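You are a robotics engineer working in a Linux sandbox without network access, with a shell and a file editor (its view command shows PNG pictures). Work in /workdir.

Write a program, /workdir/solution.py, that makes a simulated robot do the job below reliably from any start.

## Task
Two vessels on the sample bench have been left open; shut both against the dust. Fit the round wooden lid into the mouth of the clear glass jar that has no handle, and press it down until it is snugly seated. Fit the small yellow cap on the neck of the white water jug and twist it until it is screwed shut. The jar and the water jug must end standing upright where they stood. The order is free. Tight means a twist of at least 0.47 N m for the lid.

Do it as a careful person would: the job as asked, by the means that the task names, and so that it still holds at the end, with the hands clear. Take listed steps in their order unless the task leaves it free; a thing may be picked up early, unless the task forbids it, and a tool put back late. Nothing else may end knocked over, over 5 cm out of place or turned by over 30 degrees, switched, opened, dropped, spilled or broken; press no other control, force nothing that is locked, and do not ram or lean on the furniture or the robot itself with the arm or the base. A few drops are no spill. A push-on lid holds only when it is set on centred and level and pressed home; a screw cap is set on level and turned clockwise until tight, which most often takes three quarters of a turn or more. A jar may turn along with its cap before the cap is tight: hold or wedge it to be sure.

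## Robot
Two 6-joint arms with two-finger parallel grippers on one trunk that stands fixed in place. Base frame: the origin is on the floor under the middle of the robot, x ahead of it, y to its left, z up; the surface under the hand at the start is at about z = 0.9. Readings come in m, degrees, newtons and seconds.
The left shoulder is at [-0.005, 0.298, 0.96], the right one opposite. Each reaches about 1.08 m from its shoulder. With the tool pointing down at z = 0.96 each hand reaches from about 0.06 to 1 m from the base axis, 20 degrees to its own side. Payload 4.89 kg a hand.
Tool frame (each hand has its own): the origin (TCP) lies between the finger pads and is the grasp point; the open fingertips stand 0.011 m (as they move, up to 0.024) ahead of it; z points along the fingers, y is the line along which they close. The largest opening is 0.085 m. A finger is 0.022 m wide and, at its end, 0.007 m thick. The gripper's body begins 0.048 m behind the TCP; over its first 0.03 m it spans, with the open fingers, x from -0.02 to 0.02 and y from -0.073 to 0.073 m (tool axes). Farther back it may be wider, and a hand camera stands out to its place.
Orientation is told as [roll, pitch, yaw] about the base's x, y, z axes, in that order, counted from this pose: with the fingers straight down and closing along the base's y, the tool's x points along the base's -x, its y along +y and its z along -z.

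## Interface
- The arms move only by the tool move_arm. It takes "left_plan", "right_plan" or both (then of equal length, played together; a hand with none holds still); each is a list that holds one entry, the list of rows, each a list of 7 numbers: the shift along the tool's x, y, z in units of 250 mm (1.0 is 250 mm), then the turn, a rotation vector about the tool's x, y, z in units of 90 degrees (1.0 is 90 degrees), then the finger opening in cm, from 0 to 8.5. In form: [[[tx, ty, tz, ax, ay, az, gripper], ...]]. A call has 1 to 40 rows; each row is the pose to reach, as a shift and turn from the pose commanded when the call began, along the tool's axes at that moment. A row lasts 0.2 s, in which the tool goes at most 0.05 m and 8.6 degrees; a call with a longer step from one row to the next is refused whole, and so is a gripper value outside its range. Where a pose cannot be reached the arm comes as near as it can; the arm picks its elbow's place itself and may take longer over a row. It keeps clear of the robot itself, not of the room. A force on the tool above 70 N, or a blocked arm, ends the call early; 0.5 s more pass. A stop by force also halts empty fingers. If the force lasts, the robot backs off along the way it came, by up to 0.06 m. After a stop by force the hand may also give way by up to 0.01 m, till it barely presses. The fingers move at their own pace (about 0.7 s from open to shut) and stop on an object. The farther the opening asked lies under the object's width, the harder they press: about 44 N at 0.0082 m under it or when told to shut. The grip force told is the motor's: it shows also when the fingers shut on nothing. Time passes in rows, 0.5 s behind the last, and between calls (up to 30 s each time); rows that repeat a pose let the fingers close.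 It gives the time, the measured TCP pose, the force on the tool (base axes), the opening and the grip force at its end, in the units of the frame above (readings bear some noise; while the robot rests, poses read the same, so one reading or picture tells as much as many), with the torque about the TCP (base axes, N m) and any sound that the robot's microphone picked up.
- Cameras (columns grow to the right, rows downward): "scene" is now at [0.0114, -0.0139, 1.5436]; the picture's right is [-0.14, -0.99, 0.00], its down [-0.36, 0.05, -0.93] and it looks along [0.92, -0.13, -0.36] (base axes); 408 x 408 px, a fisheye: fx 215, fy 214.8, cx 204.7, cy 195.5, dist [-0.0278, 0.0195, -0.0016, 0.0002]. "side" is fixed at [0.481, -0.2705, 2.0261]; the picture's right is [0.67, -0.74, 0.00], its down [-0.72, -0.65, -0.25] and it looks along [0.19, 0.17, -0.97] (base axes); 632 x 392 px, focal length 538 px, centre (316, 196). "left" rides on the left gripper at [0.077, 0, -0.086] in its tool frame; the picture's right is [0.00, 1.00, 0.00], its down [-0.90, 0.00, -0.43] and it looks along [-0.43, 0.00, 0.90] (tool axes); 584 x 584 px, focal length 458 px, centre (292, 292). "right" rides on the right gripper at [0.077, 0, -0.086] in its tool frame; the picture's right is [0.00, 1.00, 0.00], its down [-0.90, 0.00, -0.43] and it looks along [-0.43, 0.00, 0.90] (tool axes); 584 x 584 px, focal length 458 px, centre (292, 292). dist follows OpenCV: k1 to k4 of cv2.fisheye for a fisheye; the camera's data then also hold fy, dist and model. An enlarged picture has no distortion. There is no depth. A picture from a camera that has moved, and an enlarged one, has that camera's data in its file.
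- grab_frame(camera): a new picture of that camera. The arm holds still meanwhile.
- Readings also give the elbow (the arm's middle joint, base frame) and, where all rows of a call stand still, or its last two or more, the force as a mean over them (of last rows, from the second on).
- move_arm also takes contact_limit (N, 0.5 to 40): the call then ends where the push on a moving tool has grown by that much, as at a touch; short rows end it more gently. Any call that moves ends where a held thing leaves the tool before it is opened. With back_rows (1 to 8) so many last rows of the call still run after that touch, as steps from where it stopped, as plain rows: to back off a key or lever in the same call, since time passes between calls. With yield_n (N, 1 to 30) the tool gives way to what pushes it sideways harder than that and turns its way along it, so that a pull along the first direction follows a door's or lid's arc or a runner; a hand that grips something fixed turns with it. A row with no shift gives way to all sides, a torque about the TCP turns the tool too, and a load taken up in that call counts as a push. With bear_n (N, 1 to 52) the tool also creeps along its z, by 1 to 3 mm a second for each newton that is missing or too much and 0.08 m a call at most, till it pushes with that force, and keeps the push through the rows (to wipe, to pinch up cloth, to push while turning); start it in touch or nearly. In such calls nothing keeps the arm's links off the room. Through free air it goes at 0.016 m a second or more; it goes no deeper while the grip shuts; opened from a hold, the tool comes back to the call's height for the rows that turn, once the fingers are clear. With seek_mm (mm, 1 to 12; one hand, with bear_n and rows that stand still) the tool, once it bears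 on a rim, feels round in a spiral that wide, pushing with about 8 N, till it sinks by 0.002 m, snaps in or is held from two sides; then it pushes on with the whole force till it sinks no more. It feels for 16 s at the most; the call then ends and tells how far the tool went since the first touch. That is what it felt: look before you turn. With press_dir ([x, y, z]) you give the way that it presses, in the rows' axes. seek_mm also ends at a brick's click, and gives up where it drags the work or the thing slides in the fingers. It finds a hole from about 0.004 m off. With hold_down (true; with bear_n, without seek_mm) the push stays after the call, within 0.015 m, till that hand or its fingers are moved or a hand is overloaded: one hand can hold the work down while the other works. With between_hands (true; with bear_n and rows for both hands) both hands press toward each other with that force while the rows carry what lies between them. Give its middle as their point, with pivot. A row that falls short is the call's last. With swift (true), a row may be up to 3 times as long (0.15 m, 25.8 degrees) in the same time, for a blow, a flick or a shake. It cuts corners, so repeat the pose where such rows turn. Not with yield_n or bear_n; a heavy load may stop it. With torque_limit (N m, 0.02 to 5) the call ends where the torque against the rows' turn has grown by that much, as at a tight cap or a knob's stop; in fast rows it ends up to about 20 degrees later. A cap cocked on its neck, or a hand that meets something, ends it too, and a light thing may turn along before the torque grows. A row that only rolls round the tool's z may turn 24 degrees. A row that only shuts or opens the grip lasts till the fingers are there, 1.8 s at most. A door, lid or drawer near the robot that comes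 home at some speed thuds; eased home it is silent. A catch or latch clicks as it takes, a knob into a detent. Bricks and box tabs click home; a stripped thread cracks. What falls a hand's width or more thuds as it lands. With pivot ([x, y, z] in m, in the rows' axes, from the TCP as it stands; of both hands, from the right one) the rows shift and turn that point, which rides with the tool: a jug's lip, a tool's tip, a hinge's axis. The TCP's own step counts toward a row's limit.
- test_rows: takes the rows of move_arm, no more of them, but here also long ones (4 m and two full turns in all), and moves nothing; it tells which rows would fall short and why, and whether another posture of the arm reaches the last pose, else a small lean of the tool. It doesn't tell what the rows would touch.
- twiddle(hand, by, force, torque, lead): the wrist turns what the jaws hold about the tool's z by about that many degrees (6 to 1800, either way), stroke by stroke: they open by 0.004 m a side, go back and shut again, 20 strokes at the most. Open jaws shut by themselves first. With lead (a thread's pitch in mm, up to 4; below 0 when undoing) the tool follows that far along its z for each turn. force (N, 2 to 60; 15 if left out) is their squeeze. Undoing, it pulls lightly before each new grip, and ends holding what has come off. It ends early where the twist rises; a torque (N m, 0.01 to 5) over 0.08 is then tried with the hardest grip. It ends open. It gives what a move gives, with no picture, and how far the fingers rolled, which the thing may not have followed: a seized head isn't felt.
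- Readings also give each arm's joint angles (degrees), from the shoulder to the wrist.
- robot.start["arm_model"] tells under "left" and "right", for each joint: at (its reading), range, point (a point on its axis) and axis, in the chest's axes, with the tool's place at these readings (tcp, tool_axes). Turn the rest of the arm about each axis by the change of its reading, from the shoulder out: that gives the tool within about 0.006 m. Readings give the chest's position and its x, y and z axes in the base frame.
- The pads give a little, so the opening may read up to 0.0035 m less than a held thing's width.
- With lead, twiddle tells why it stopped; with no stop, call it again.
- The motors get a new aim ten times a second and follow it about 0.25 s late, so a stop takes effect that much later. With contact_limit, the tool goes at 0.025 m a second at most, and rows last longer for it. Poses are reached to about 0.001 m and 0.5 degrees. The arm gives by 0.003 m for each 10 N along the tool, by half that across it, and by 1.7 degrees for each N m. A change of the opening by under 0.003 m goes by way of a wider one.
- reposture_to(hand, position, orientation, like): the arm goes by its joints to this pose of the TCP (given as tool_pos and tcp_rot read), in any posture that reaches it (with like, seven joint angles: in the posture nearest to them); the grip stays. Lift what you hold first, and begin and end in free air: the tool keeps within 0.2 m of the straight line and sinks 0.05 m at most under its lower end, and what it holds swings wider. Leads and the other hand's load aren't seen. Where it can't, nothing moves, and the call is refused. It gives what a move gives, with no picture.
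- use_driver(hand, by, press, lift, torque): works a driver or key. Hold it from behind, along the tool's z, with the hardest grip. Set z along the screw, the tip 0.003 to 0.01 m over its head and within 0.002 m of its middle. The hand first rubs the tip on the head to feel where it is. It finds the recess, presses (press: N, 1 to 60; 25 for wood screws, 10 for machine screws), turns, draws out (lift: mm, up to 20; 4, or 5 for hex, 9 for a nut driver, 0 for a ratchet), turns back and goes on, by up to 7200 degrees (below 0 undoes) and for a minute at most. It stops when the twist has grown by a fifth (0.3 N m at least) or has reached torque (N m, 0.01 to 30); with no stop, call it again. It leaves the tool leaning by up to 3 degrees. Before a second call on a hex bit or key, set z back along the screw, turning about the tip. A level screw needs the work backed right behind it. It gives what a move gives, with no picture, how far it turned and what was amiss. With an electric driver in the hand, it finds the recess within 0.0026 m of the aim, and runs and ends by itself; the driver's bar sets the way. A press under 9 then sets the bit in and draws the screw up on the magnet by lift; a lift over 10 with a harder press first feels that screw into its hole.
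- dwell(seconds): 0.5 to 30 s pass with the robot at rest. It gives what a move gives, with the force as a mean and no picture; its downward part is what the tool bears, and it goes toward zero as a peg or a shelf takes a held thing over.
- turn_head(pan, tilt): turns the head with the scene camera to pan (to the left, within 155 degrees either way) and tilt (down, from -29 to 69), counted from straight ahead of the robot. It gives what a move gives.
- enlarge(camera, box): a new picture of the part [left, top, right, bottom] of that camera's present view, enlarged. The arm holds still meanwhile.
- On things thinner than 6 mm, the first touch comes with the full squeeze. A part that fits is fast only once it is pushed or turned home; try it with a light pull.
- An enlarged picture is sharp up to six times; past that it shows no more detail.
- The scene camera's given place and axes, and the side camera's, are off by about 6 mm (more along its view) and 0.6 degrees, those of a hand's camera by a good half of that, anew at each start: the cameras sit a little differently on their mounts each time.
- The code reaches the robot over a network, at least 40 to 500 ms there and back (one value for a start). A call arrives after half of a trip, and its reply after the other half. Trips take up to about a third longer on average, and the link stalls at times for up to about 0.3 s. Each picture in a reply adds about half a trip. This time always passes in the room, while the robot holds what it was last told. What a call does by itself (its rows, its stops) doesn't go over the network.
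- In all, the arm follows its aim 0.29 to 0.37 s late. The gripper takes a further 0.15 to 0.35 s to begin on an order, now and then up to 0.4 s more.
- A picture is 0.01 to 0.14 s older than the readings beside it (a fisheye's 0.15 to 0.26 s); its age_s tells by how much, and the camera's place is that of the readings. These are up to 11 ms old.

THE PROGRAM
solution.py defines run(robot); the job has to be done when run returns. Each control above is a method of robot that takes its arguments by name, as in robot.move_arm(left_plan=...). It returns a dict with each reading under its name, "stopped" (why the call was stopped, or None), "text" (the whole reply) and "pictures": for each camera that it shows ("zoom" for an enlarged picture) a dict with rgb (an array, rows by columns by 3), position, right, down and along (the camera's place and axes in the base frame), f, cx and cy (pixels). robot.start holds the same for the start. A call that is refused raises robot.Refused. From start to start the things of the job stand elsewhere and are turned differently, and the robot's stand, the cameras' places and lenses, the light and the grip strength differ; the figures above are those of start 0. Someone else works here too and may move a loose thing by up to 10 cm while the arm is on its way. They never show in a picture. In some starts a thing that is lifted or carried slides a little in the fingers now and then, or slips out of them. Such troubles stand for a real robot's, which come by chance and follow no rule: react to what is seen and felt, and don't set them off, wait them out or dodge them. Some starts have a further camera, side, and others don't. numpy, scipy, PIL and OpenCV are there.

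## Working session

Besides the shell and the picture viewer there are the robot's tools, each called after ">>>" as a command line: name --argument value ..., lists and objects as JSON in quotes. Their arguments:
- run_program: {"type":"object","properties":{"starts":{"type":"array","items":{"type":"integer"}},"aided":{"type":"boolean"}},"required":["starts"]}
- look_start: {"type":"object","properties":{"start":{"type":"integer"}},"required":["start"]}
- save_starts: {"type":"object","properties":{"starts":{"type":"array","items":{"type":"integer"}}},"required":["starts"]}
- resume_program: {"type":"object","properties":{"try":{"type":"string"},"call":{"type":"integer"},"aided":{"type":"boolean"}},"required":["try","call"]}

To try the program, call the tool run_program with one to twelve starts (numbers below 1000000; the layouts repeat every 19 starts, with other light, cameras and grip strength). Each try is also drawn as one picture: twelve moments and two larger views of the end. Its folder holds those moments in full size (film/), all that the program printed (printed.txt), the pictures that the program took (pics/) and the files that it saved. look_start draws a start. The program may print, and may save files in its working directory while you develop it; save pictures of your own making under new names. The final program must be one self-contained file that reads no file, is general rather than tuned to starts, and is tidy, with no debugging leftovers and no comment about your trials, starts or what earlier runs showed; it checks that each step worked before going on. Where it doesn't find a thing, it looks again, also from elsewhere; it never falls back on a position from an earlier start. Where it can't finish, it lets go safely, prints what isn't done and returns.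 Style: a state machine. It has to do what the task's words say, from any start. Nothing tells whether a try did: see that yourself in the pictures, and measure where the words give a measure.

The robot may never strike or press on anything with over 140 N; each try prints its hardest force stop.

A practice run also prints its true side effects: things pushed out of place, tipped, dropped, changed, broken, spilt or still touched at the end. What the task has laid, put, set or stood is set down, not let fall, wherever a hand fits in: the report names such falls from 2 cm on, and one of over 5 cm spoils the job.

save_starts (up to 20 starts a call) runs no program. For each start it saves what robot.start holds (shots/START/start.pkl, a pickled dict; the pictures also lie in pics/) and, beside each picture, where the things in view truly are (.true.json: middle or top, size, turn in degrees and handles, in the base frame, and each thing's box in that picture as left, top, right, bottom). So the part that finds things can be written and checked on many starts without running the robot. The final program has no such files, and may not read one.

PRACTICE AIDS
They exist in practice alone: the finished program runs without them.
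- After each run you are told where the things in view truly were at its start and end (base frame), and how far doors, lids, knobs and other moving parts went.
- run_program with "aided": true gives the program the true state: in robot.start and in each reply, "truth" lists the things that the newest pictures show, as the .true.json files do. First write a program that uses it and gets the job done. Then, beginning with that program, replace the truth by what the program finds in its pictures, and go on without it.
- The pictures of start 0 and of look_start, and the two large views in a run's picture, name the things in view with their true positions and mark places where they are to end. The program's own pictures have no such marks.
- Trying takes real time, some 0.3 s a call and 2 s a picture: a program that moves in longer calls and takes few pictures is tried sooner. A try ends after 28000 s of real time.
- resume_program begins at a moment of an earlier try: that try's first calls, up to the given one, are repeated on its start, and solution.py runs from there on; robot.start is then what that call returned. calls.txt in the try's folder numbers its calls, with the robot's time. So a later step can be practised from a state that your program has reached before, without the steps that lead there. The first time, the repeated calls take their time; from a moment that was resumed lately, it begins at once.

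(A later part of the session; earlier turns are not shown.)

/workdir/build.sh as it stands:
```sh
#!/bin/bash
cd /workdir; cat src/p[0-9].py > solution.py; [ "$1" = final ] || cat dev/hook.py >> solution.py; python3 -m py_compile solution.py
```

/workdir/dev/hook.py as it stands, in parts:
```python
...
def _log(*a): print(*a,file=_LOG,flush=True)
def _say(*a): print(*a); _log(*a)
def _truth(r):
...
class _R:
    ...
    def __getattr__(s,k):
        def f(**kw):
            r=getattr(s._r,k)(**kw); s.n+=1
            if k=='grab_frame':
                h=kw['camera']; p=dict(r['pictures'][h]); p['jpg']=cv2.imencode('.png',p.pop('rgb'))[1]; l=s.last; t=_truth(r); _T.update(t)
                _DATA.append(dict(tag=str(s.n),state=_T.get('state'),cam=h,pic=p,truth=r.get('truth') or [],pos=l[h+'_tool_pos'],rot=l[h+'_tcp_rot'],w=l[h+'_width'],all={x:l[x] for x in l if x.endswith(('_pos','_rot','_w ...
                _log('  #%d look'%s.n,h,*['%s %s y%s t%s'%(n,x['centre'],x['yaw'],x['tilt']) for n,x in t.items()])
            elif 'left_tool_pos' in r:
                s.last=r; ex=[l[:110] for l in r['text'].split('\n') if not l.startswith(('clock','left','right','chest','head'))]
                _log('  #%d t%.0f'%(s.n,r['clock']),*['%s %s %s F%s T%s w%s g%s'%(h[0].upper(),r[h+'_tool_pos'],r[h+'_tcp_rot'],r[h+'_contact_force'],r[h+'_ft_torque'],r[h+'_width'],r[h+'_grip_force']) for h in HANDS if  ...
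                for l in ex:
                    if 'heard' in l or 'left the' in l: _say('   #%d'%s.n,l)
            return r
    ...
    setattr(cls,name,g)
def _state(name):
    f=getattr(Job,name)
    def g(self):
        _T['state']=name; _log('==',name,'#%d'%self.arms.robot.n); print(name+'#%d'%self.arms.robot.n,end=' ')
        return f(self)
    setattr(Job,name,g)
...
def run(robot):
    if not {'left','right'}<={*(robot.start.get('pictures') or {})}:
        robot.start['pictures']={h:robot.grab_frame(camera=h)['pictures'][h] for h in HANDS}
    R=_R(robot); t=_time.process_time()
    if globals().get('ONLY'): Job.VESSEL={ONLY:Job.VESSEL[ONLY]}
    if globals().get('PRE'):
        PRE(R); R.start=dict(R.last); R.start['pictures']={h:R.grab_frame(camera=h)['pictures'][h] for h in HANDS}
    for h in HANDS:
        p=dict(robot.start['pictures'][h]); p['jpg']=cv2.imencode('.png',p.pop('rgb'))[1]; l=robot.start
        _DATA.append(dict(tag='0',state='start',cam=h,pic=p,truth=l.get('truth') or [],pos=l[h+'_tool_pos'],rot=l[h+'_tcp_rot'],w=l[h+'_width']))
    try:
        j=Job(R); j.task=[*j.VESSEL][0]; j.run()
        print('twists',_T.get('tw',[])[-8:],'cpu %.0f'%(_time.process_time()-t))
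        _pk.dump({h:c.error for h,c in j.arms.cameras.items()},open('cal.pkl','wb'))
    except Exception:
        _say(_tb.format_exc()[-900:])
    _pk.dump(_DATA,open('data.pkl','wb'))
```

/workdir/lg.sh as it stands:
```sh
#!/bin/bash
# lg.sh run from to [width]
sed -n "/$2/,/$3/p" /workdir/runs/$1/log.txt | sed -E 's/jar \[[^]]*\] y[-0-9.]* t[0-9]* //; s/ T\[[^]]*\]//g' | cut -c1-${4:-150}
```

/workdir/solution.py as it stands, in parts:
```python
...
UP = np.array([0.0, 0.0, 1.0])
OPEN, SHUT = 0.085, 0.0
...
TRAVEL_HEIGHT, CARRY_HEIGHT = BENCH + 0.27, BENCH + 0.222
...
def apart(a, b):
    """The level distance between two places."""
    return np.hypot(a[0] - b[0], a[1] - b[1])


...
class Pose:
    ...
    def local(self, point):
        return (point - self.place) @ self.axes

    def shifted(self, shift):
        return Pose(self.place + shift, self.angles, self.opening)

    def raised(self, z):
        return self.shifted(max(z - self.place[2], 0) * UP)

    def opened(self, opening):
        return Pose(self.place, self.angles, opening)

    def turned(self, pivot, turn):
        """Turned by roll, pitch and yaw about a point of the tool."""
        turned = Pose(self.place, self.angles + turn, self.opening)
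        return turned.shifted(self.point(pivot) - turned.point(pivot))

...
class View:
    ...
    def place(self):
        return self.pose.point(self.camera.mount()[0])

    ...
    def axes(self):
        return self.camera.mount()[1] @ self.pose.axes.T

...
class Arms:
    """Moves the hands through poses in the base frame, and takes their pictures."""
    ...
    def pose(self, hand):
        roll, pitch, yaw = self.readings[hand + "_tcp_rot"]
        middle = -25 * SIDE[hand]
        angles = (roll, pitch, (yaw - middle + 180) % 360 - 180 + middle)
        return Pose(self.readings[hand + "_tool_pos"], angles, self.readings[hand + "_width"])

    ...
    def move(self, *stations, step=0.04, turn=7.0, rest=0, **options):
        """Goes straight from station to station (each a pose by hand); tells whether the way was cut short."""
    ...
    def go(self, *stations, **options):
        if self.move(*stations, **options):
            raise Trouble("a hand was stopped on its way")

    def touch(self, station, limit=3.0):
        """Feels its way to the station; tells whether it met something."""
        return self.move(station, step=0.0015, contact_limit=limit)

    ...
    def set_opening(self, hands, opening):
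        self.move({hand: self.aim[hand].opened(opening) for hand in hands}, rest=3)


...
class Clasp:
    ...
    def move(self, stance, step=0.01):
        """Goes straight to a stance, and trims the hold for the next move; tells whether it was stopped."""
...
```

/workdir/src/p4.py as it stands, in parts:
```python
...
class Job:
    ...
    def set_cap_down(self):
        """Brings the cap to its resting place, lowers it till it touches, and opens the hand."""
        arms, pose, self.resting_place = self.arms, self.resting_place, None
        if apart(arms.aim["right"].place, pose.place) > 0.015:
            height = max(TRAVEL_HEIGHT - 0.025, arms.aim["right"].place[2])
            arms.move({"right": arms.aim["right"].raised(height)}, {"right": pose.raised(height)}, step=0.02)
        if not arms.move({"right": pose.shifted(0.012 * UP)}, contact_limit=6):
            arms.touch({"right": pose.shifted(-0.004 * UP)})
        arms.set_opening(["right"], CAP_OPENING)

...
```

```bash
cd /workdir; head -12 runs/050_start72/log.txt | cut -c1-200;  ./lg.sh 050_start72 "== reach_for_cap #20" "== reach_for_cap #35" 190
```

```text
  #1 t154 R [0.5043, -0.197, 0.9378] [0.2, 58.2, 20.4] F[0.2, -0.4, 0.2] T[-0.04, -0.01, -0.03] w0.0473 g30.7 
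  #2 t157 R [0.5046, -0.1965, 0.9378] [0.2, 58.2, 20.4] F[-0.5, -0.2, 1.5] T[0.01, 0.01, -0.01] w0.0854 g0.1 
  #3 t159 R [0.503, -0.1948, 1.1693] [0.2, 57.9, 20.4] F[-0.6, 0.9, 0.0] T[-0.01, -0.05, -0.01] w0.0854 g0.0 
  #4 look left jar [0.479, -0.012, 0.982] y-13.0 t0 jug [0.82, -0.3, 0.999] y-91.0 t0 lid [0.479, -0.012, 1.067] y91.0 t0 cap [0.541, -0.198, 0.911] y94.0 t180
  #5 look right jar [0.479, -0.012, 0.982] y-13.0 t0 jug [0.82, -0.3, 0.999] y-91.0 t0 lid [0.479, -0.012, 1.067] y91.0 t0 cap [0.541, -0.198, 0.911] y94.0 t180
== survey #5
  #6 t163 L [0.4199, 0.1417, 1.2709] [0.2, -8.1, 0.3] F[-0.1, -0.4, -0.2] T[0.0, 0.01, 0.0] w0.085 g0.1 R [0.5421, -0.2212, 1.2791] [-0.1, -13.9, -0.1] F[0.9, 0.1, 0.5] T[-0.02, 0.03, 0.01] w0.0854 g0
  #7 look left jar [0.479, -0.012, 0.982] y-13.0 t0 jug [0.82, -0.3, 0.999] y-91.0 t0 lid [0.479, -0.012, 1.067] y91.0 t0 cap [0.541, -0.198, 0.911] y94.0 t180
  #8 look right jar [0.479, -0.012, 0.982] y-13.0 t0 jug [0.82, -0.3, 0.999] y-91.0 t0 lid [0.479, -0.012, 1.067] y91.0 t0 cap [0.541, -0.198, 0.911] y94.0 t180
  #9 t166 L [0.5403, 0.1512, 1.2702] [-0.1, 20.0, 54.8] F[-0.8, 0.0, 0.3] T[-0.03, -0.01, 0.01] w0.085 g0.0 R [0.5703, -0.2197, 1.2806] [0.0, 14.8, -55.2] F[0.7, 0.0, 0.2] T[0.0, -0.06, -0.01] w0.0854
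  #10 look left jar [0.479, -0.012, 0.982] y-13.0 t0 jug [0.82, -0.3, 0.999] y-91.0 t0 lid [0.479, -0.012, 1.067] y91.0 t0 cap [0.541, -0.198, 0.911] y94.0 t180
  #11 look right jar [0.479, -0.012, 0.982] y-13.0 t0 jug [0.82, -0.3, 0.999] y-91.0 t0 lid [0.479, -0.012, 1.067] y91.0 t0 cap [0.541, -0.198, 0.911] y94.0 t180
== reach_for_cap #20
  #21 t201 R [0.55, -0.1925, 1.1914] [0.0, 9.8, 24.8] F[0.0, 0.0, 0.1] w0.0854 g0.0 
  #22 look right jug [0.82, -0.3, 0.999] y-91.0 t0 lid [0.479, -0.012, 1.067] y91.0 t0 cap [0.541, -0.198, 0.911] y94.0 t180
   search yellow 0.900 [ 0.5407 -0.198 ] 0.91
   search yellow 0.900 [ 0.5407 -0.198 ] 0.91
   spot cap moved 0.5 err [0.4 0.1]
== grasp_cap #22
  #23 t203 R [0.5358, -0.2003, 1.1701] [-0.1, -21.8, 20.2] F[-0.5, 0.4, 0.1] w0.0625 g0.1 
  #24 t212 R [0.5379, -0.2006, 0.9765] [-0.1, -21.8, 20.2] F[-0.5, -1.1, 0.5] w0.0625 g0.0 
  #25 look right jug [0.82, -0.3, 0.999] y-91.0 t0 cap [0.541, -0.198, 0.911] y94.0 t180 lid [0.479, -0.012, 1.067] y91.0 t0
   search yellow 0.900 [ 0.5427 -0.198 ] 0.89
   search yellow 0.900 [ 0.5427 -0.198 ] 0.89
  #26 t214 R [0.5358, -0.2, 0.9534] [0.4, -22.0, 19.5] F[0.0, 0.0, 0.3] w0.0625 g0.0 
  #27 t216 R [0.5372, -0.1994, 0.927] [-0.1, -21.8, 20.2] F[0.1, -0.4, 0.3] w0.0625 g0.2 
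  #28 t219 R [0.5369, -0.1995, 0.9268] [-0.2, -22.1, 20.2] F[0.1, 1.0, 0.4] w0.0467 g30.7 
  #29 look right jug [0.82, -0.3, 0.999] y-91.0 t0 cap [0.541, -0.198, 0.911] y94.0 t180 lid [0.479, -0.012, 1.067] y91.0 t0
   grip [ 5.6304  0.     26.6388] 22.1 [ 6.0325  0.     26.8124 23.8393]

AGAIN the cap could not be taken the right way up
== park_cap #29
  #30 t225 R [0.5365, -0.2294, 1.1449] [0.0, -22.2, 19.7] F[0.7, -0.4, 0.8] w0.0467 g30.9 
  #31 t230 R [0.5355, -0.2304, 1.0584] [0.0, -22.2, 19.8] F[-0.7, -0.6, 0.3] w0.0 g18.4 ['heard: thud', 'stopped in row 3 (right hand): the held thing left the tool; the commanded pose is no
   #31 heard: thud
   #31 stopped in row 3 (right hand): the held thing left the tool; the commanded pose is now the measured one
  #32 t232 R [0.5355, -0.2304, 1.0585] [0.0, -22.2, 19.8] F[0.5, -0.2, -0.2] w0.0623 g0.0 
== turn_cap_over #32
  #33 t233 R [0.5362, -0.2299, 1.1707] [0.0, -22.2, 19.8] F[-0.1, -0.4, 0.1] w0.0623 g0.1 
  #34 t235 R [0.5517, -0.2237, 1.1909] [-0.2, 10.0, 19.9] F[-0.8, 0.0, 0.1] w0.0845 g0.1 
  #35 look right jug [0.82, -0.3, 0.999] y-91.0 t0 lid [0.479, -0.012, 1.067] y91.0 t0 cap [0.52, -0.235, 0.911] y97.0 t180
   search yellow 0.900 [ 0.5413 -0.227 ] 0.14
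   search yellow 0.900 [ 0.5203 -0.2347] 0.91
   spot cap moved 22.1 err [0.4 0.2]
== reach_for_cap #35
```

```bash
cd /workdir; grep "== hover_cap" runs/048_start7[345]/log.txt; ./build.sh; cat >> solution.py <<'E'
ONLY='cap'
def PRE(R):
    a=Arms(R); p=a.aim['right']=a.pose('right').opened(SHUT)
    m=p.local(np.array([0.44,-0.15,0.911]))*[1,0,1]; q=p.turned(m,(0,90,0)).shifted(0.013*UP)
    a.go({'right':p.shifted(0.04*UP)},{'right':q.shifted(0.012*UP)}); a.touch({'right':q.shifted(-0.004*UP)}); a.set_opening(['right'],OPEN)
    a.go({'right':a.aim['right'].shifted(-0.06*a.aim['right'].axes[:,2])})
    a.go({'right':a.aim['right'].raised(TRAVEL_HEIGHT)})
E
```

```text
runs/048_start73/log.txt:== hover_cap #65
runs/048_start74/log.txt:== hover_cap #68
runs/048_start75/log.txt:== hover_cap #67
```

>>> resume_program --try "runs/048_start74" --call 68 --aided true

```text
start 74: the program ran to its end; ended at 434 s after 123 calls; force stops 0; side effects: jar was pushed out of place; picture: runs/051_start74/film.png
truly, at the start (base frame, m): sample jar middle [0.494, 0.049, 0.982], turned -61.0 degrees; deionised water jug middle [0.778, -0.177, 0.999], turned -100.0 degrees; measuring jug middle [0.48, -0.336, 0.972], turned -70.0 degrees; lid middle [0.48, 0.21, 0.913], turned 90.0 degrees; lid middle [0.44, -0.15, 0.911], turned 90.0 degrees; sponge middle [0.44, 0.35, 0.916]; sample scale tare button middle [0.616, 0.36, 0.964], slid to -0.0 (shut 0.0, open 0.002); rubber stamp middle [0.68, 0.165, 0.939], turned -90.0 degrees; ink pad middle [0.66, 0.025, 0.908], turned -90.0 degrees; spray bottle trigger middle [0.88, 0.187, 1.125], turned to -0.0 degrees (shut 0.0, open 20.0)
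truly, at the end (base frame, m): sample jar middle [0.48, 0.113, 0.982], turned -48.0 degrees; deionised water jug middle [0.778, -0.177, 0.999], turned -101.0 degrees; measuring jug middle [0.48, -0.336, 0.972], turned -70.0 degrees; lid middle [0.479, 0.112, 1.068], turned 178.0 degrees; sponge middle [0.44, 0.35, 0.916]; sample scale tare button middle [0.616, 0.36, 0.964], slid to -0.0 (shut 0.0, open 0.002)
truly, parts that move: sample scale tare button slides from 0 (shut) to 2 (open) mm: -0 at the start, -0 to -0 on the way, -0 at the end; spray bottle trigger turns from 0 (shut) to 20 (open) degrees: -0 at the start, -0 to -0 on the way, -0 at the end; left sample bench drawer slides from 0 (shut) to 415 (open) mm: 0 at the start, 0 to 0 on the way, 0 at the end; right sample bench drawer slides from 0 (shut) to 415 (open) mm: 0 at the start, 0 to 0 on the way, 0 at the end
survey#7 find_things#16 judge_cap#21 lay_cap_flat#22 
TROUBLE the cap lay on its side
let_go#32 survey#37 find_things#46 judge_cap#51 reach_for_cap#52 grasp_cap#54 hover_cap#62 set_cap#66 run_cap_down#69 tighten_cap#104 (top -2.0)
   #119 stopped in row 6 (right hand): the held thing left the tool; the commanded pose is now the measured one
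retire#120 The jug is shut.
twists [-0.04, -0.03, -0.12, -0.17, 0.49, 0.55, 0.52] cpu 33
```

```bash
cd /workdir; grep -E "look|==" runs/051_start74/log.txt | sed -E 's/jug \[[^]]*\] y[-0-9.]* t[0-9]* //; s/lid \[[^]]*\] y[-0-9.]* t[0-9]* ?//' | cut -c1-120 | awk '!(/look left/)' | head -40;  ./lg.sh 051_start74 "== lay_cap_flat" "== survey" 150 | grep -v look
```

```text
  #7 look right jar [0.48, 0.113, 0.982] y-48.0 t0 cap [0.441, -0.151, 0.924] y150.0 t90
== survey #7
  #10 look right jar [0.48, 0.113, 0.982] y-48.0 t0 cap [0.441, -0.151, 0.924] y150.0 t90
  #13 look right jar [0.48, 0.113, 0.982] y-48.0 t0 cap [0.441, -0.151, 0.924] y150.0 t90
  #16 look right jar [0.48, 0.113, 0.982] y-48.0 t0 cap [0.441, -0.151, 0.924] y150.0 t90
== find_things #16
  #19 look right jar [0.48, 0.113, 0.982] y-48.0 t0 cap [0.441, -0.151, 0.924] y150.0 t90
  #21 look right jar [0.48, 0.113, 0.982] y-48.0 t0 cap [0.441, -0.151, 0.924] y150.0 t90
== judge_cap #21
== lay_cap_flat #22
  #24 look right jar [0.48, 0.113, 0.982] y-48.0 t0 cap [0.441, -0.151, 0.924] y150.0 t90 
  #26 look right jar [0.48, 0.113, 0.982] y-48.0 t0 cap [0.441, -0.151, 0.924] y150.0 t90 
== let_go #32
== survey #37
  #40 look right jar [0.48, 0.113, 0.982] y-48.0 t0 cap [0.441, -0.151, 0.911] y-129.0 t0
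  #43 look right jar [0.48, 0.113, 0.982] y-48.0 t0 cap [0.441, -0.151, 0.911] y-129.0 t0
  #46 look right jar [0.48, 0.113, 0.982] y-48.0 t0 cap [0.441, -0.151, 0.911] y-129.0 t0
== find_things #46
  #49 look right jar [0.48, 0.113, 0.982] y-48.0 t0 cap [0.441, -0.151, 0.911] y-129.0 t0
  #51 look right jar [0.48, 0.113, 0.982] y-48.0 t0 
== judge_cap #51
== reach_for_cap #52
  #54 look right jar [0.48, 0.113, 0.982] y-48.0 t0 cap [0.441, -0.151, 0.911] y-129.0 t0 
== grasp_cap #54
  #58 look right jar [0.48, 0.113, 0.982] y-48.0 t0 cap [0.441, -0.151, 0.911] y-129.0 t0 
  #62 look right jar [0.48, 0.113, 0.982] y-48.0 t0 cap [0.442, -0.152, 0.911] y-129.0 t0 
== hover_cap #62
  #64 look right jar [0.48, 0.113, 0.982] y-48.0 t0 cap [0.442, -0.152, 1.154] y-129.0 t0 
  #66 look right jar [0.48, 0.113, 0.982] y-48.0 t0 cap [0.778, -0.178, 1.154] y0.0 t0 
== set_cap #66
== run_cap_down #69
  #72 look right jar [0.48, 0.113, 0.982] y-48.0 t0 cap [0.778, -0.177, 1.093] y0.0 t0 
== tighten_cap #104
  #107 look right jar [0.48, 0.113, 0.982] y-48.0 t0 cap [0.778, -0.177, 1.091] y109.0 t0 
== retire #120
== lay_cap_flat #22
  #23 t208 R [0.4656, -0.1497, 1.1901] [0.0, 9.9, 5.4] F[-0.7, -0.4, 0.3] w0.085 g0.1 
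  #25 t211 R [0.4504, -0.129, 1.1907] [0.2, 10.1, 65.4] F[-0.5, 0.0, 0.7] w0.085 g0.1 
   drum yellow 0.70 [ 0.4407 -0.1514  0.9279] tilt 86.9 dir -121
  #27 t220 R [0.4481, -0.1366, 1.1758] [-0.1, -21.8, -66.3] F[-0.1, 0.7, -0.7] w0.0625 g0.0 
  #28 t223 R [0.447, -0.1404, 1.1695] [0.1, -35.0, -121.2] F[0.6, -0.3, -0.2] w0.0625 g0.1 
  #29 t232 R [0.4473, -0.1402, 0.9629] [0.0, -35.1, -121.1] F[0.3, 0.1, 0.8] w0.0625 g0.1 
  #30 t234 R [0.4476, -0.1402, 0.9361] [0.0, -35.1, -121.1] F[0.0, 0.0, 0.0] w0.0625 g0.1 
  #31 t236 R [0.4476, -0.14, 0.9362] [0.0, -35.1, -121.1] F[-0.6, 0.0, 0.4] w0.0476 g28.3 
  #32 t237 R [0.4475, -0.1399, 0.9696] [0.0, -35.1, -121.1] F[0.0, -0.6, -0.1] w0.0476 g28.8 

TROUBLE the cap lay on its side
== let_go #32
  #33 t243 R [0.4508, -0.1446, 0.9458] [0.1, 28.5, -21.6] F[0.2, -0.3, 0.6] w0.0476 g28.6 
  #34 t246 R [0.4524, -0.1469, 0.9366] [0.2, 55.0, 19.9] F[-0.4, -1.0, -0.1] w0.0476 g28.3 
  #35 t248 R [0.4525, -0.147, 0.9243] [0.1, 55.0, 19.8] F[0.4, 0.8, 1.2] w0.0476 g28.5 ['stopped in row 11 (right hand): the force on the tool changed
  #36 t250 R [0.4525, -0.1471, 0.9243] [0.1, 55.0, 19.8] F[-1.4, 0.3, -0.3] w0.0628 g0.0 
  #37 t253 R [0.4507, -0.1459, 1.1707] [0.1, 54.8, 19.8] F[0.2, 0.0, 0.0] w0.0628 g0.1 
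== survey #37
```

```bash
cd /workdir; python3 - <<'E'
p='src/p4.py'; s=open(p).read()
s=s.replace("""        arms, pose, self.resting_place = self.arms, self.resting_place, None
        if apart(arms.aim["right"].place, pose.place) > 0.015:
            height = max(TRAVEL_HEIGHT - 0.025, arms.aim["right"].place[2])
            arms.move({"right": arms.aim["right"].raised(height)}, {"right": pose.raised(height)}, step=0.02)
""","""        arms, pose, self.resting_place = self.arms, self.resting_place, None
        now = arms.aim["right"]
        if apart(now.place, pose.place) > 0.015 or abs(now.angles[2] - pose.angles[2]) > 10:
            height = max(TRAVEL_HEIGHT - 0.025, now.place[2])
            arms.move({"right": now.raised(height)}, {"right": pose.raised(height)}, step=0.02)
""")
open(p,'w').write(s)
E
./build.sh; cat >> solution.py <<'E'
def PRE(R):
    a=Arms(R); p=a.aim['right']=a.pose('right').opened(SHUT)
    q=p.shifted(np.array([0.548-0.49-0.015,0.027+0.15,0.18]))
    a.go({'right':p.raised(1.17)},{'right':q.raised(1.17)},{'right':q.shifted(0.012*UP)}); a.touch({'right':q.shifted(-0.004*UP)}); a.set_opening(['right'],OPEN)
    a.go({'right':a.aim['right'].raised(TRAVEL_HEIGHT+0.03)})
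E
```

```text
(no output)
```

>>> resume_program --try "runs/048_start73" --call 65 --aided true

```text
start 73: the program ran to its end; ended at 873 s after 273 calls; force stops 0; side effects: none; picture: runs/052_start73/film.png
truly, at the start (base frame, m): sample jar middle [0.548, 0.027, 0.982], turned -52.0 degrees; deionised water jug middle [0.828, -0.25, 0.999], turned -127.0 degrees; lid middle [0.53, 0.21, 0.913], turned 90.0 degrees; sponge middle [0.49, 0.35, 0.916]; measuring jug middle [0.53, -0.418, 0.972], turned -70.0 degrees; lid middle [0.49, -0.15, 0.911], turned 90.0 degrees; sample scale tare button middle [0.666, 0.36, 0.964], slid to -0.0 (shut 0.0, open 0.002); rubber stamp middle [0.73, 0.083, 0.939], turned -90.0 degrees
truly, at the end (base frame, m): sample jar middle [0.548, 0.027, 0.982], turned -52.0 degrees; deionised water jug middle [0.829, -0.25, 0.999], turned -130.0 degrees; measuring jug middle [0.53, -0.418, 0.972], turned -70.0 degrees; sponge middle [0.49, 0.35, 0.916]; sample scale tare button middle [0.666, 0.36, 0.964], slid to -0.0 (shut 0.0, open 0.002); lid middle [0.548, 0.027, 1.067], turned 89.0 degrees
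truly, parts that move: sample scale tare button slides from 0 (shut) to 2 (open) mm: -0 at the start, -0 to -0 on the way, -0 at the end; left sample bench drawer slides from 0 (shut) to 415 (open) mm: 0 at the start, 0 to 0 on the way, 0 at the end; right sample bench drawer slides from 0 (shut) to 415 (open) mm: 0 at the start, 0 to 0 on the way, 0 at the end; spray bottle trigger turns from 0 (shut) to 20 (open) degrees: -0 at the start, -0 to -0 on the way, -0 at the end
survey#6 find_things#15 judge_lid#20 press_lid#20 
TROUBLE a hand was stopped on its way
let_go#24 survey#25 find_things#34 judge_lid#39 press_lid#39 
TROUBLE a hand was stopped on its way
let_go#43 survey#44 find_things#53 judge_lid#58 press_lid#58 
TROUBLE a hand was stopped on its way
let_go#62 survey#63 find_things#72 judge_lid#77 press_lid#77 
TROUBLE a hand was stopped on its way
let_go#81 survey#82 find_things#91 judge_lid#96 press_lid#96 
TROUBLE a hand was stopped on its way
let_go#100 survey#101 find_things#110 judge_lid#115 press_lid#115 
TROUBLE a hand was stopped on its way
let_go#119 survey#120 find_things#129 judge_lid#134 press_lid#134 
TROUBLE a hand was stopped on its way
let_go#138 survey#139 find_things#148 judge_lid#153 press_lid#153 
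TROUBLE a hand was stopped on its way
let_go#157 survey#158 find_things#167 judge_cap#172 reach_for_cap#173 grasp_cap#175 
AGAIN the cap could not be taken the right way up
park_cap#182 
TROUBLE the cap lay on top of something
let_go#186 survey#187 find_things#196 judge_cap#201 reach_for_cap#202 grasp_cap#204 hover_cap#211 set_cap#215 (seek)
run_cap_down#219 tighten_cap#254 (top -1.8)
   #269 stopped in row 4 (right hand): the held thing left the tool; the commanded pose is now the measured one
retire#270 Not done: the jar is not shut with its lid; a hand was stopped on its way.
The jug is shut.
twists [0.01, -0.04, -0.31, -0.27, 0.59, 0.69] cpu 120
```

```bash
cd /workdir; python3 - <<'E'
p='dev/hook.py'; s=open(p).read()
s=s.replace("""                    if 'heard' in l or 'left the' in l: _say('   #%d'%s.n,l)""","""                    if 'heard' in l: _say('<#%d'%s.n,l[7:]+'>')""")
s=s.replace("""def _say(*a): print(*a); _log(*a)""","""def _say(*a): print(*a,end=' '); _log(*a)""")
s=s.replace("""print(name+'#%d'%self.arms.robot.n,end=' ')""","""name in _QUIET or print(name+'#%d'%self.arms.robot.n,end=' ')""")
s=s.replace("""def _state(name):""","""_QUIET=('find_things','judge_lid','judge_cap','reach_for_lid','hover_lid','release_lid','reach_for_cap','hover_cap','retire','let_go','press_lid')
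def _state(name):""")
s=s.replace("_T.get('tw',[])[-8:]","_T.get('tw',[])[-3:]")
open(p,'w').write(s)
E
./build.sh
```

```text
(no output)
```

>>> run_program --starts '[100,101,102,103,104,105,106,107,108,109]'

```text
start 100: the program ran to its end; ended at 315 s after 128 calls; force stops 0; side effects: none; picture: runs/053_start100/film.png
truly, at the start (base frame, m): sample jar middle [0.519, 0.08, 0.982], turned 161.0 degrees; deionised water jug middle [0.786, -0.257, 0.999], turned -44.0 degrees; measuring jug middle [0.58, -0.335, 0.972], turned -70.0 degrees; lid middle [0.54, -0.15, 0.911], turned 90.0 degrees; lid middle [0.58, 0.21, 0.913], turned 90.0 degrees; sponge middle [0.54, 0.35, 0.916]
truly, at the end (base frame, m): sample jar middle [0.519, 0.08, 0.982], turned 161.0 degrees; deionised water jug middle [0.786, -0.258, 0.999], turned -46.0 degrees; measuring jug middle [0.58, -0.335, 0.972], turned -70.0 degrees; lid middle [0.52, 0.08, 1.068], turned 92.0 degrees; sponge middle [0.54, 0.35, 0.916]
truly, parts that move: sample scale tare button slides from 0 (shut) to 2 (open) mm: -0 at the start, -0 to -0 on the way, -0 at the end; spray bottle trigger turns from 0 (shut) to 20 (open) degrees: -0 at the start, -0 to -0 on the way, -0 at the end; left sample bench drawer slides from 0 (shut) to 415 (open) mm: 0 at the start, 0 to 0 on the way, 0 at the end; right sample bench drawer slides from 0 (shut) to 415 (open) mm: 0 at the start, 0 to 0 on the way, 0 at the end; analyser hood turns from 0 (shut) to 95 (open) degrees: -0 at the start, -0 to -0 on the way, -0 at the end
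survey#0 grasp_lid#18 seat_lid#34 <#44 snap> (top -0.4) grasp_cap#60 set_cap#71 (seek) run_cap_down#75 tighten_cap#110 (top -2.0) The jar is shut.
The jug is shut.
twists [0.47, 0.61, 0.58] cpu 21

start 101: the program ran to its end; ended at 290 s after 128 calls; force stops 0; side effects: none; picture: runs/053_start101/film.png
truly, at the start (base frame, m): sample jar middle [0.508, 0.065, 0.982], turned -54.0 degrees; deionised water jug middle [0.762, -0.231, 0.999], turned -95.0 degrees; lid middle [0.53, 0.21, 0.913], turned 90.0 degrees; sponge middle [0.49, 0.35, 0.916]; rubber stamp middle [0.73, 0.046, 0.939], turned -90.0 degrees; lid middle [0.49, -0.15, 0.911], turned 90.0 degrees
truly, at the end (base frame, m): sample jar middle [0.508, 0.065, 0.982], turned -54.0 degrees; deionised water jug middle [0.761, -0.231, 0.999], turned -98.0 degrees; measuring jug middle [0.53, -0.454, 0.972], turned -70.0 degrees; sponge middle [0.49, 0.35, 0.916]; lid middle [0.509, 0.065, 1.068], turned 93.0 degrees; lid middle [0.761, -0.231, 1.091], turned -176.0 degrees
truly, parts that move: sample scale tare button slides from 0 (shut) to 2 (open) mm: -0 at the start, -0 to -0 on the way, -0 at the end; spray bottle trigger turns from 0 (shut) to 20 (open) degrees: -0 at the start, -0 to -0 on the way, -0 at the end; left sample bench drawer slides from 0 (shut) to 415 (open) mm: 0 at the start, 0 to 0 on the way, 0 at the end; right sample bench drawer slides from 0 (shut) to 415 (open) mm: 0 at the start, 0 to 0 on the way, 0 at the end
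survey#0 grasp_lid#18 seat_lid#34 <#45 snap> (top -0.4) grasp_cap#61 set_cap#72 (seek) run_cap_down#76 tighten_cap#111 (top -2.1) The jar is shut.
The jug is shut.
twists [-0.08, 0.51, 0.64] cpu 19

start 102: the program ran to its end; ended at 263 s after 126 calls; force stops 0; side effects: none; picture: runs/053_start102/film.png
truly, at the start (base frame, m): sample jar middle [0.447, -0.01, 0.982], turned 78.0 degrees; deionised water jug middle [0.588, -0.229, 0.999], turned 81.0 degrees; lid middle [0.48, 0.16, 0.913], turned 90.0 degrees; lid middle [0.44, -0.2, 0.911], turned 90.0 degrees; measuring jug middle [0.579, -0.42, 0.972], turned -70.0 degrees; sponge middle [0.44, 0.3, 0.916]
truly, at the end (base frame, m): sample jar middle [0.447, -0.01, 0.982], turned 78.0 degrees; deionised water jug middle [0.587, -0.229, 0.999], turned 79.0 degrees; lid middle [0.587, -0.229, 1.091], turned -173.0 degrees; sponge middle [0.44, 0.3, 0.916]; measuring jug middle [0.579, -0.42, 0.972], turned -70.0 degrees; lid middle [0.447, -0.01, 1.068], turned 91.0 degrees
truly, parts that move: sample scale tare button slides from 0 (shut) to 2 (open) mm: -0 at the start, -0 to -0 on the way, -0 at the end; spray bottle trigger turns from 0 (shut) to 20 (open) degrees: -0 at the start, -0 to -0 on the way, -0 at the end; left sample bench drawer slides from 0 (shut) to 415 (open) mm: 0 at the start, 0 to 0 on the way, 0 at the end; right sample bench drawer slides from 0 (shut) to 415 (open) mm: 0 at the start, 0 to 0 on the way, 0 at the end
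survey#0 grasp_lid#17 seat_lid#33 <#43 snap> (top -0.4) grasp_cap#60 set_cap#71 run_cap_down#74 tighten_cap#109 (top -2.1) The jar is shut.
The jug is shut.
twists [0.52, 0.6, 0.69] cpu 19

start 103: the program ran to its end; ended at 319 s after 145 calls; force stops 0; side effects: none; picture: runs/053_start103/film.png
truly, at the start (base frame, m): sample jar middle [0.555, 0.002, 0.982], turned 161.0 degrees; deionised water jug middle [0.889, -0.098, 0.999], turned -3.0 degrees; measuring jug middle [0.53, -0.252, 0.972], turned -70.0 degrees; lid middle [0.53, 0.26, 0.913], turned 90.0 degrees; lid middle [0.49, -0.1, 0.911], turned 90.0 degrees; sponge middle [0.49, 0.4, 0.916]; sample scale tare button middle [0.666, 0.41, 0.964], slid to -0.0 (shut 0.0, open 0.002)
truly, at the end (base frame, m): sample jar middle [0.555, 0.002, 0.982], turned 161.0 degrees; deionised water jug middle [0.889, -0.097, 0.999], turned -6.0 degrees; measuring jug middle [0.53, -0.252, 0.972], turned -70.0 degrees; sponge middle [0.49, 0.4, 0.916]; sample scale tare button middle [0.666, 0.41, 0.964], slid to -0.0 (shut 0.0, open 0.002); lid middle [0.555, 0.002, 1.068], turned 89.0 degrees
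truly, parts that move: sample scale tare button slides from 0 (shut) to 2 (open) mm: -0 at the start, -0 to -0 on the way, -0 at the end; spray bottle trigger turns from 0 (shut) to 20 (open) degrees: -0 at the start, -0 to -0 on the way, -0 at the end; analyser hood turns from 0 (shut) to 95 (open) degrees: -0 at the start, -0 to -0 on the way, -0 at the end; left sample bench drawer slides from 0 (shut) to 415 (open) mm: 0 at the start, 0 to 0 on the way, 0 at the end; right sample bench drawer slides from 0 (shut) to 415 (open) mm: 0 at the start, 0 to 0 on the way, 0 at the end
survey#0 grasp_lid#18 seat_lid#35 <#46 snap> (top -0.7) grasp_cap#62 set_cap#73 (seek) 
AGAIN the cap did not go over the jug's neck look_for_neck#76 set_cap#84 (seek) run_cap_down#88 tighten_cap#124 (top -2.0) The jar is shut.
The jug is shut.
twists [0.56, 0.58, 0.64] cpu 21

start 104: the program ran to its end; ended at 256 s after 129 calls; force stops 0; side effects: none; picture: runs/053_start104/film.png
truly, at the start (base frame, m): sample jar middle [0.426, 0.002, 0.982], turned -163.0 degrees; deionised water jug middle [0.655, -0.2, 0.999], turned 67.0 degrees; lid middle [0.53, 0.21, 0.913], turned 90.0 degrees; sample scale tare button middle [0.666, 0.36, 0.964], slid to -0.0 (shut 0.0, open 0.002); sponge middle [0.49, 0.35, 0.916]; lid middle [0.49, -0.15, 0.911], turned 90.0 degrees; measuring jug middle [0.53, -0.416, 0.972], turned -70.0 degrees; rubber stamp middle [0.73, 0.085, 0.939], turned -90.0 degrees; spray bottle trigger middle [0.93, 0.187, 1.125], turned to -0.0 degrees (shut 0.0, open 20.0); sample scale middle [0.81, 0.42, 1.11], turned -90.0 degrees; left sample bench drawer middle [0.578, 0.179, 0.778], slid to 0.0 (shut 0.0, open 0.415); ink pad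 middle [0.71, -0.055, 0.908], turned -90.0 degrees
truly, at the end (base frame, m): sample jar middle [0.426, 0.002, 0.982], turned -162.0 degrees; deionised water jug middle [0.655, -0.2, 0.999], turned 66.0 degrees; measuring jug middle [0.53, -0.416, 0.972], turned -70.0 degrees; sponge middle [0.49, 0.35, 0.916]; lid middle [0.655, -0.2, 1.091], turned -165.0 degrees; lid middle [0.426, 0.002, 1.068], turned 95.0 degrees
truly, parts that move: sample scale tare button slides from 0 (shut) to 2 (open) mm: -0 at the start, -0 to -0 on the way, -0 at the end; spray bottle trigger turns from 0 (shut) to 20 (open) degrees: -0 at the start, -0 to -0 on the way, -0 at the end; left sample bench drawer slides from 0 (shut) to 415 (open) mm: 0 at the start, 0 to 0 on the way, 0 at the end; right sample bench drawer slides from 0 (shut) to 415 (open) mm: 0 at the start, 0 to 0 on the way, 0 at the end
survey#0 grasp_lid#18 seat_lid#35 <#46 snap> (top -0.4) grasp_cap#62 set_cap#73 run_cap_down#76 tighten_cap#111 (top -1.9) The jar is shut.
The jug is shut.
twists [0.42, 0.57, 0.66] cpu 19

start 105: the program ran to its end; ended at 307 s after 129 calls; force stops 0; side effects: none; picture: runs/053_start105/film.png
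truly, at the start (base frame, m): sample jar middle [0.434, 0.115, 0.982], turned -148.0 degrees; deionised water jug middle [0.704, -0.157, 0.999], turned -40.0 degrees; measuring jug middle [0.53, -0.29, 0.972], turned -70.0 degrees; lid middle [0.53, 0.26, 0.913], turned 90.0 degrees; lid middle [0.49, -0.1, 0.911], turned 90.0 degrees; sponge middle [0.49, 0.4, 0.916]; sample scale tare button middle [0.666, 0.41, 0.964], slid to -0.0 (shut 0.0, open 0.002); rubber stamp middle [0.73, 0.21, 0.939], turned -90.0 degrees; ink pad middle [0.71, 0.07, 0.908], turned -90.0 degrees
truly, at the end (base frame, m): sample jar middle [0.434, 0.115, 0.982], turned -148.0 degrees; deionised water jug middle [0.704, -0.157, 0.999], turned -40.0 degrees; lid middle [0.434, 0.115, 1.068], turned 92.0 degrees; measuring jug middle [0.53, -0.29, 0.972], turned -70.0 degrees; sponge middle [0.49, 0.4, 0.916]; lid middle [0.704, -0.157, 1.091], turned -127.0 degrees
truly, parts that move: sample scale tare button slides from 0 (shut) to 2 (open) mm: -0 at the start, -0 to -0 on the way, -0 at the end; analyser hood turns from 0 (shut) to 95 (open) degrees: -0 at the start, -0 to -0 on the way, -0 at the end; left sample bench drawer slides from 0 (shut) to 415 (open) mm: 0 at the start, 0 to 0 on the way, 0 at the end; right sample bench drawer slides from 0 (shut) to 415 (open) mm: 0 at the start, 0 to 0 on the way, 0 at the end
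survey#0 grasp_lid#18 seat_lid#34 <#46 snap> (top -0.6) grasp_cap#62 set_cap#73 run_cap_down#76 tighten_cap#111 (top -1.9) The jar is shut.
The jug is shut.
twists [0.53, 0.6, 0.57] cpu 21

start 106: the program ran to its end; ended at 283 s after 132 calls; force stops 0; side effects: none; picture: runs/053_start106/film.png
truly, at the start (base frame, m): sample jar middle [0.481, 0.103, 0.982], turned 56.0 degrees; deionised water jug middle [0.859, -0.244, 0.999], turned 159.0 degrees; lid middle [0.53, 0.26, 0.913], turned 90.0 degrees; lid middle [0.49, -0.1, 0.911], turned 90.0 degrees
truly, at the end (base frame, m): sample jar middle [0.481, 0.103, 0.982], turned 56.0 degrees; deionised water jug middle [0.858, -0.244, 0.999], turned 157.0 degrees; lid middle [0.482, 0.103, 1.068], turned 88.0 degrees; sponge middle [0.49, 0.4, 0.916]; measuring jug middle [0.65, -0.32, 0.972], turned -70.0 degrees; sample scale tare button middle [0.666, 0.41, 0.964], slid to -0.0 (shut 0.0, open 0.002)
truly, parts that move: sample scale tare button slides from 0 (shut) to 2 (open) mm: -0 at the start, -0 to -0 on the way, -0 at the end; analyser hood turns from 0 (shut) to 95 (open) degrees: -0 at the start, -0 to -0 on the way, -0 at the end; bottom left reference sample cabinet drawer slides from 0 (shut) to 125 (open) mm: 0 at the start, 0 to 0 on the way, 0 at the end; left sample bench drawer slides from 0 (shut) to 415 (open) mm: 0 at the start, 0 to 0 on the way, 0 at the end; right sample bench drawer slides from 0 (shut) to 415 (open) mm: 0 at the start, 0 to 0 on the way, 0 at the end
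survey#0 grasp_lid#18 seat_lid#35 <#49 snap> (top -0.2) grasp_cap#65 set_cap#76 (seek) run_cap_down#80 tighten_cap#115 (top -1.8) The jar is shut.
The jug is shut.
twists [-0.06, 0.47, 0.64] cpu 20

start 107: the program ran to its end; ended at 269 s after 128 calls; force stops 0; side effects: none; picture: runs/053_start107/film.png
truly, at the start (base frame, m): sample jar middle [0.482, -0.007, 0.982], turned 51.0 degrees; deionised water jug middle [0.667, -0.23, 0.999], turned -39.0 degrees; lid middle [0.44, -0.2, 0.911], turned 90.0 degrees; measuring jug middle [0.567, -0.42, 0.972], turned -70.0 degrees; lid middle [0.48, 0.16, 0.913], turned 90.0 degrees; sponge middle [0.44, 0.3, 0.916]
truly, at the end (base frame, m): sample jar middle [0.482, -0.007, 0.982], turned 52.0 degrees; deionised water jug middle [0.667, -0.23, 0.999], turned -42.0 degrees; sponge middle [0.44, 0.3, 0.916]; measuring jug middle [0.567, -0.42, 0.972], turned -70.0 degrees; lid middle [0.667, -0.23, 1.091], turned -176.0 degrees; sample scale tare button middle [0.616, 0.31, 0.964], slid to -0.0 (shut 0.0, open 0.002); lid middle [0.482, -0.006, 1.068], turned 89.0 degrees
truly, parts that move: sample scale tare button slides from 0 (shut) to 2 (open) mm: -0 at the start, -0 to -0 on the way, -0 at the end; left sample bench drawer slides from 0 (shut) to 415 (open) mm: 0 at the start, 0 to 0 on the way, 0 at the end; right sample bench drawer slides from 0 (shut) to 415 (open) mm: 0 at the start, 0 to 0 on the way, 0 at the end; spray bottle trigger turns from 0 (shut) to 20 (open) degrees: -0 at the start, -0 to -0 on the way, -0 at the end
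survey#0 grasp_lid#17 seat_lid#33 <#44 snap> (top -0.5) grasp_cap#61 set_cap#72 (seek) run_cap_down#76 tighten_cap#111 (top -1.9) The jar is shut.
The jug is shut.
twists [0.5, 0.6, 0.66] cpu 21

start 108: the program ran to its end; ended at 414 s after 192 calls; force stops 0; side effects: none; picture: runs/053_start108/film.png
truly, at the start (base frame, m): sample jar middle [0.543, 0.073, 0.982], turned 147.0 degrees; deionised water jug middle [0.47, -0.256, 0.999], turned 149.0 degrees; lid middle [0.53, 0.21, 0.913], turned 90.0 degrees; lid middle [0.49, -0.15, 0.911], turned 90.0 degrees; sponge middle [0.49, 0.35, 0.916]
truly, at the end (base frame, m): sample jar middle [0.543, 0.073, 0.982], turned 147.0 degrees; deionised water jug middle [0.469, -0.257, 0.999], turned 147.0 degrees; lid middle [0.469, -0.257, 1.091], turned -56.0 degrees; measuring jug middle [0.53, -0.452, 0.972], turned -70.0 degrees; sponge middle [0.49, 0.35, 0.916]; lid middle [0.543, 0.073, 1.067], turned 102.0 degrees
truly, parts that move: sample scale tare button slides from 0 (shut) to 2 (open) mm: -0 at the start, -0 to -0 on the way, -0 at the end; left sample bench drawer slides from 0 (shut) to 415 (open) mm: 0 at the start, 0 to 0 on the way, 0 at the end; right sample bench drawer slides from 0 (shut) to 415 (open) mm: 0 at the start, 0 to 0 on the way, 0 at the end
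survey#0 grasp_lid#18 <#27 thud> 
TROUBLE the lid slipped from the hands survey#29 grasp_lid#52 seat_lid#68 (top -0.4) <#86 snap> grasp_cap#94 set_cap#105 (seek) run_cap_down#109 tighten_cap#144 (top -2.0) 
AGAIN its twist came to only 0.46 N m tighten_cap#161 (top -2.2) 
AGAIN its twist came to only 0.53 N m tighten_cap#176 (top -2.0) The jar is shut.
The jug is shut.
twists [-0.23, 0.48, 0.37] cpu 37

start 109: the program ran to its end; ended at 363 s after 170 calls; force stops 0; side effects: none; picture: runs/053_start109/film.png
truly, at the start (base frame, m): sample jar middle [0.438, -0.007, 0.982], turned 67.0 degrees; deionised water jug middle [0.898, -0.27, 0.999], turned 42.0 degrees; lid middle [0.53, 0.16, 0.913], turned 90.0 degrees; sponge middle [0.49, 0.3, 0.916]; rubber stamp middle [0.73, 0.009, 0.939], turned -90.0 degrees; lid middle [0.49, -0.2, 0.911], turned 90.0 degrees; left sample bench drawer middle [0.578, 0.129, 0.778], slid to 0.0 (shut 0.0, open 0.415)
truly, at the end (base frame, m): sample jar middle [0.437, -0.007, 0.982], turned 67.0 degrees; deionised water jug middle [0.899, -0.272, 0.999], turned 40.0 degrees; measuring jug middle [0.53, -0.491, 0.972], turned -70.0 degrees; sponge middle [0.49, 0.3, 0.916]; lid middle [0.437, -0.007, 1.068], turned 90.0 degrees
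truly, parts that move: left sample bench drawer slides from 0 (shut) to 415 (open) mm: 0 at the start, 0 to 0 on the way, 0 at the end; sample scale tare button slides from 0 (shut) to 2 (open) mm: -0 at the start, -0 to -0 on the way, -0 at the end; right sample bench drawer slides from 0 (shut) to 415 (open) mm: 0 at the start, 0 to 0 on the way, 0 at the end
survey#0 grasp_lid#18 
TROUBLE the hands were stopped while they carried the lid survey#38 grasp_lid#59 seat_lid#75 <#86 snap> (top -0.3) grasp_cap#102 set_cap#113 (seek) run_cap_down#117 tighten_cap#153 (top -1.8) The jar is shut.
The jug is shut.
twists [0.5, 0.6, 0.64] cpu 33
```

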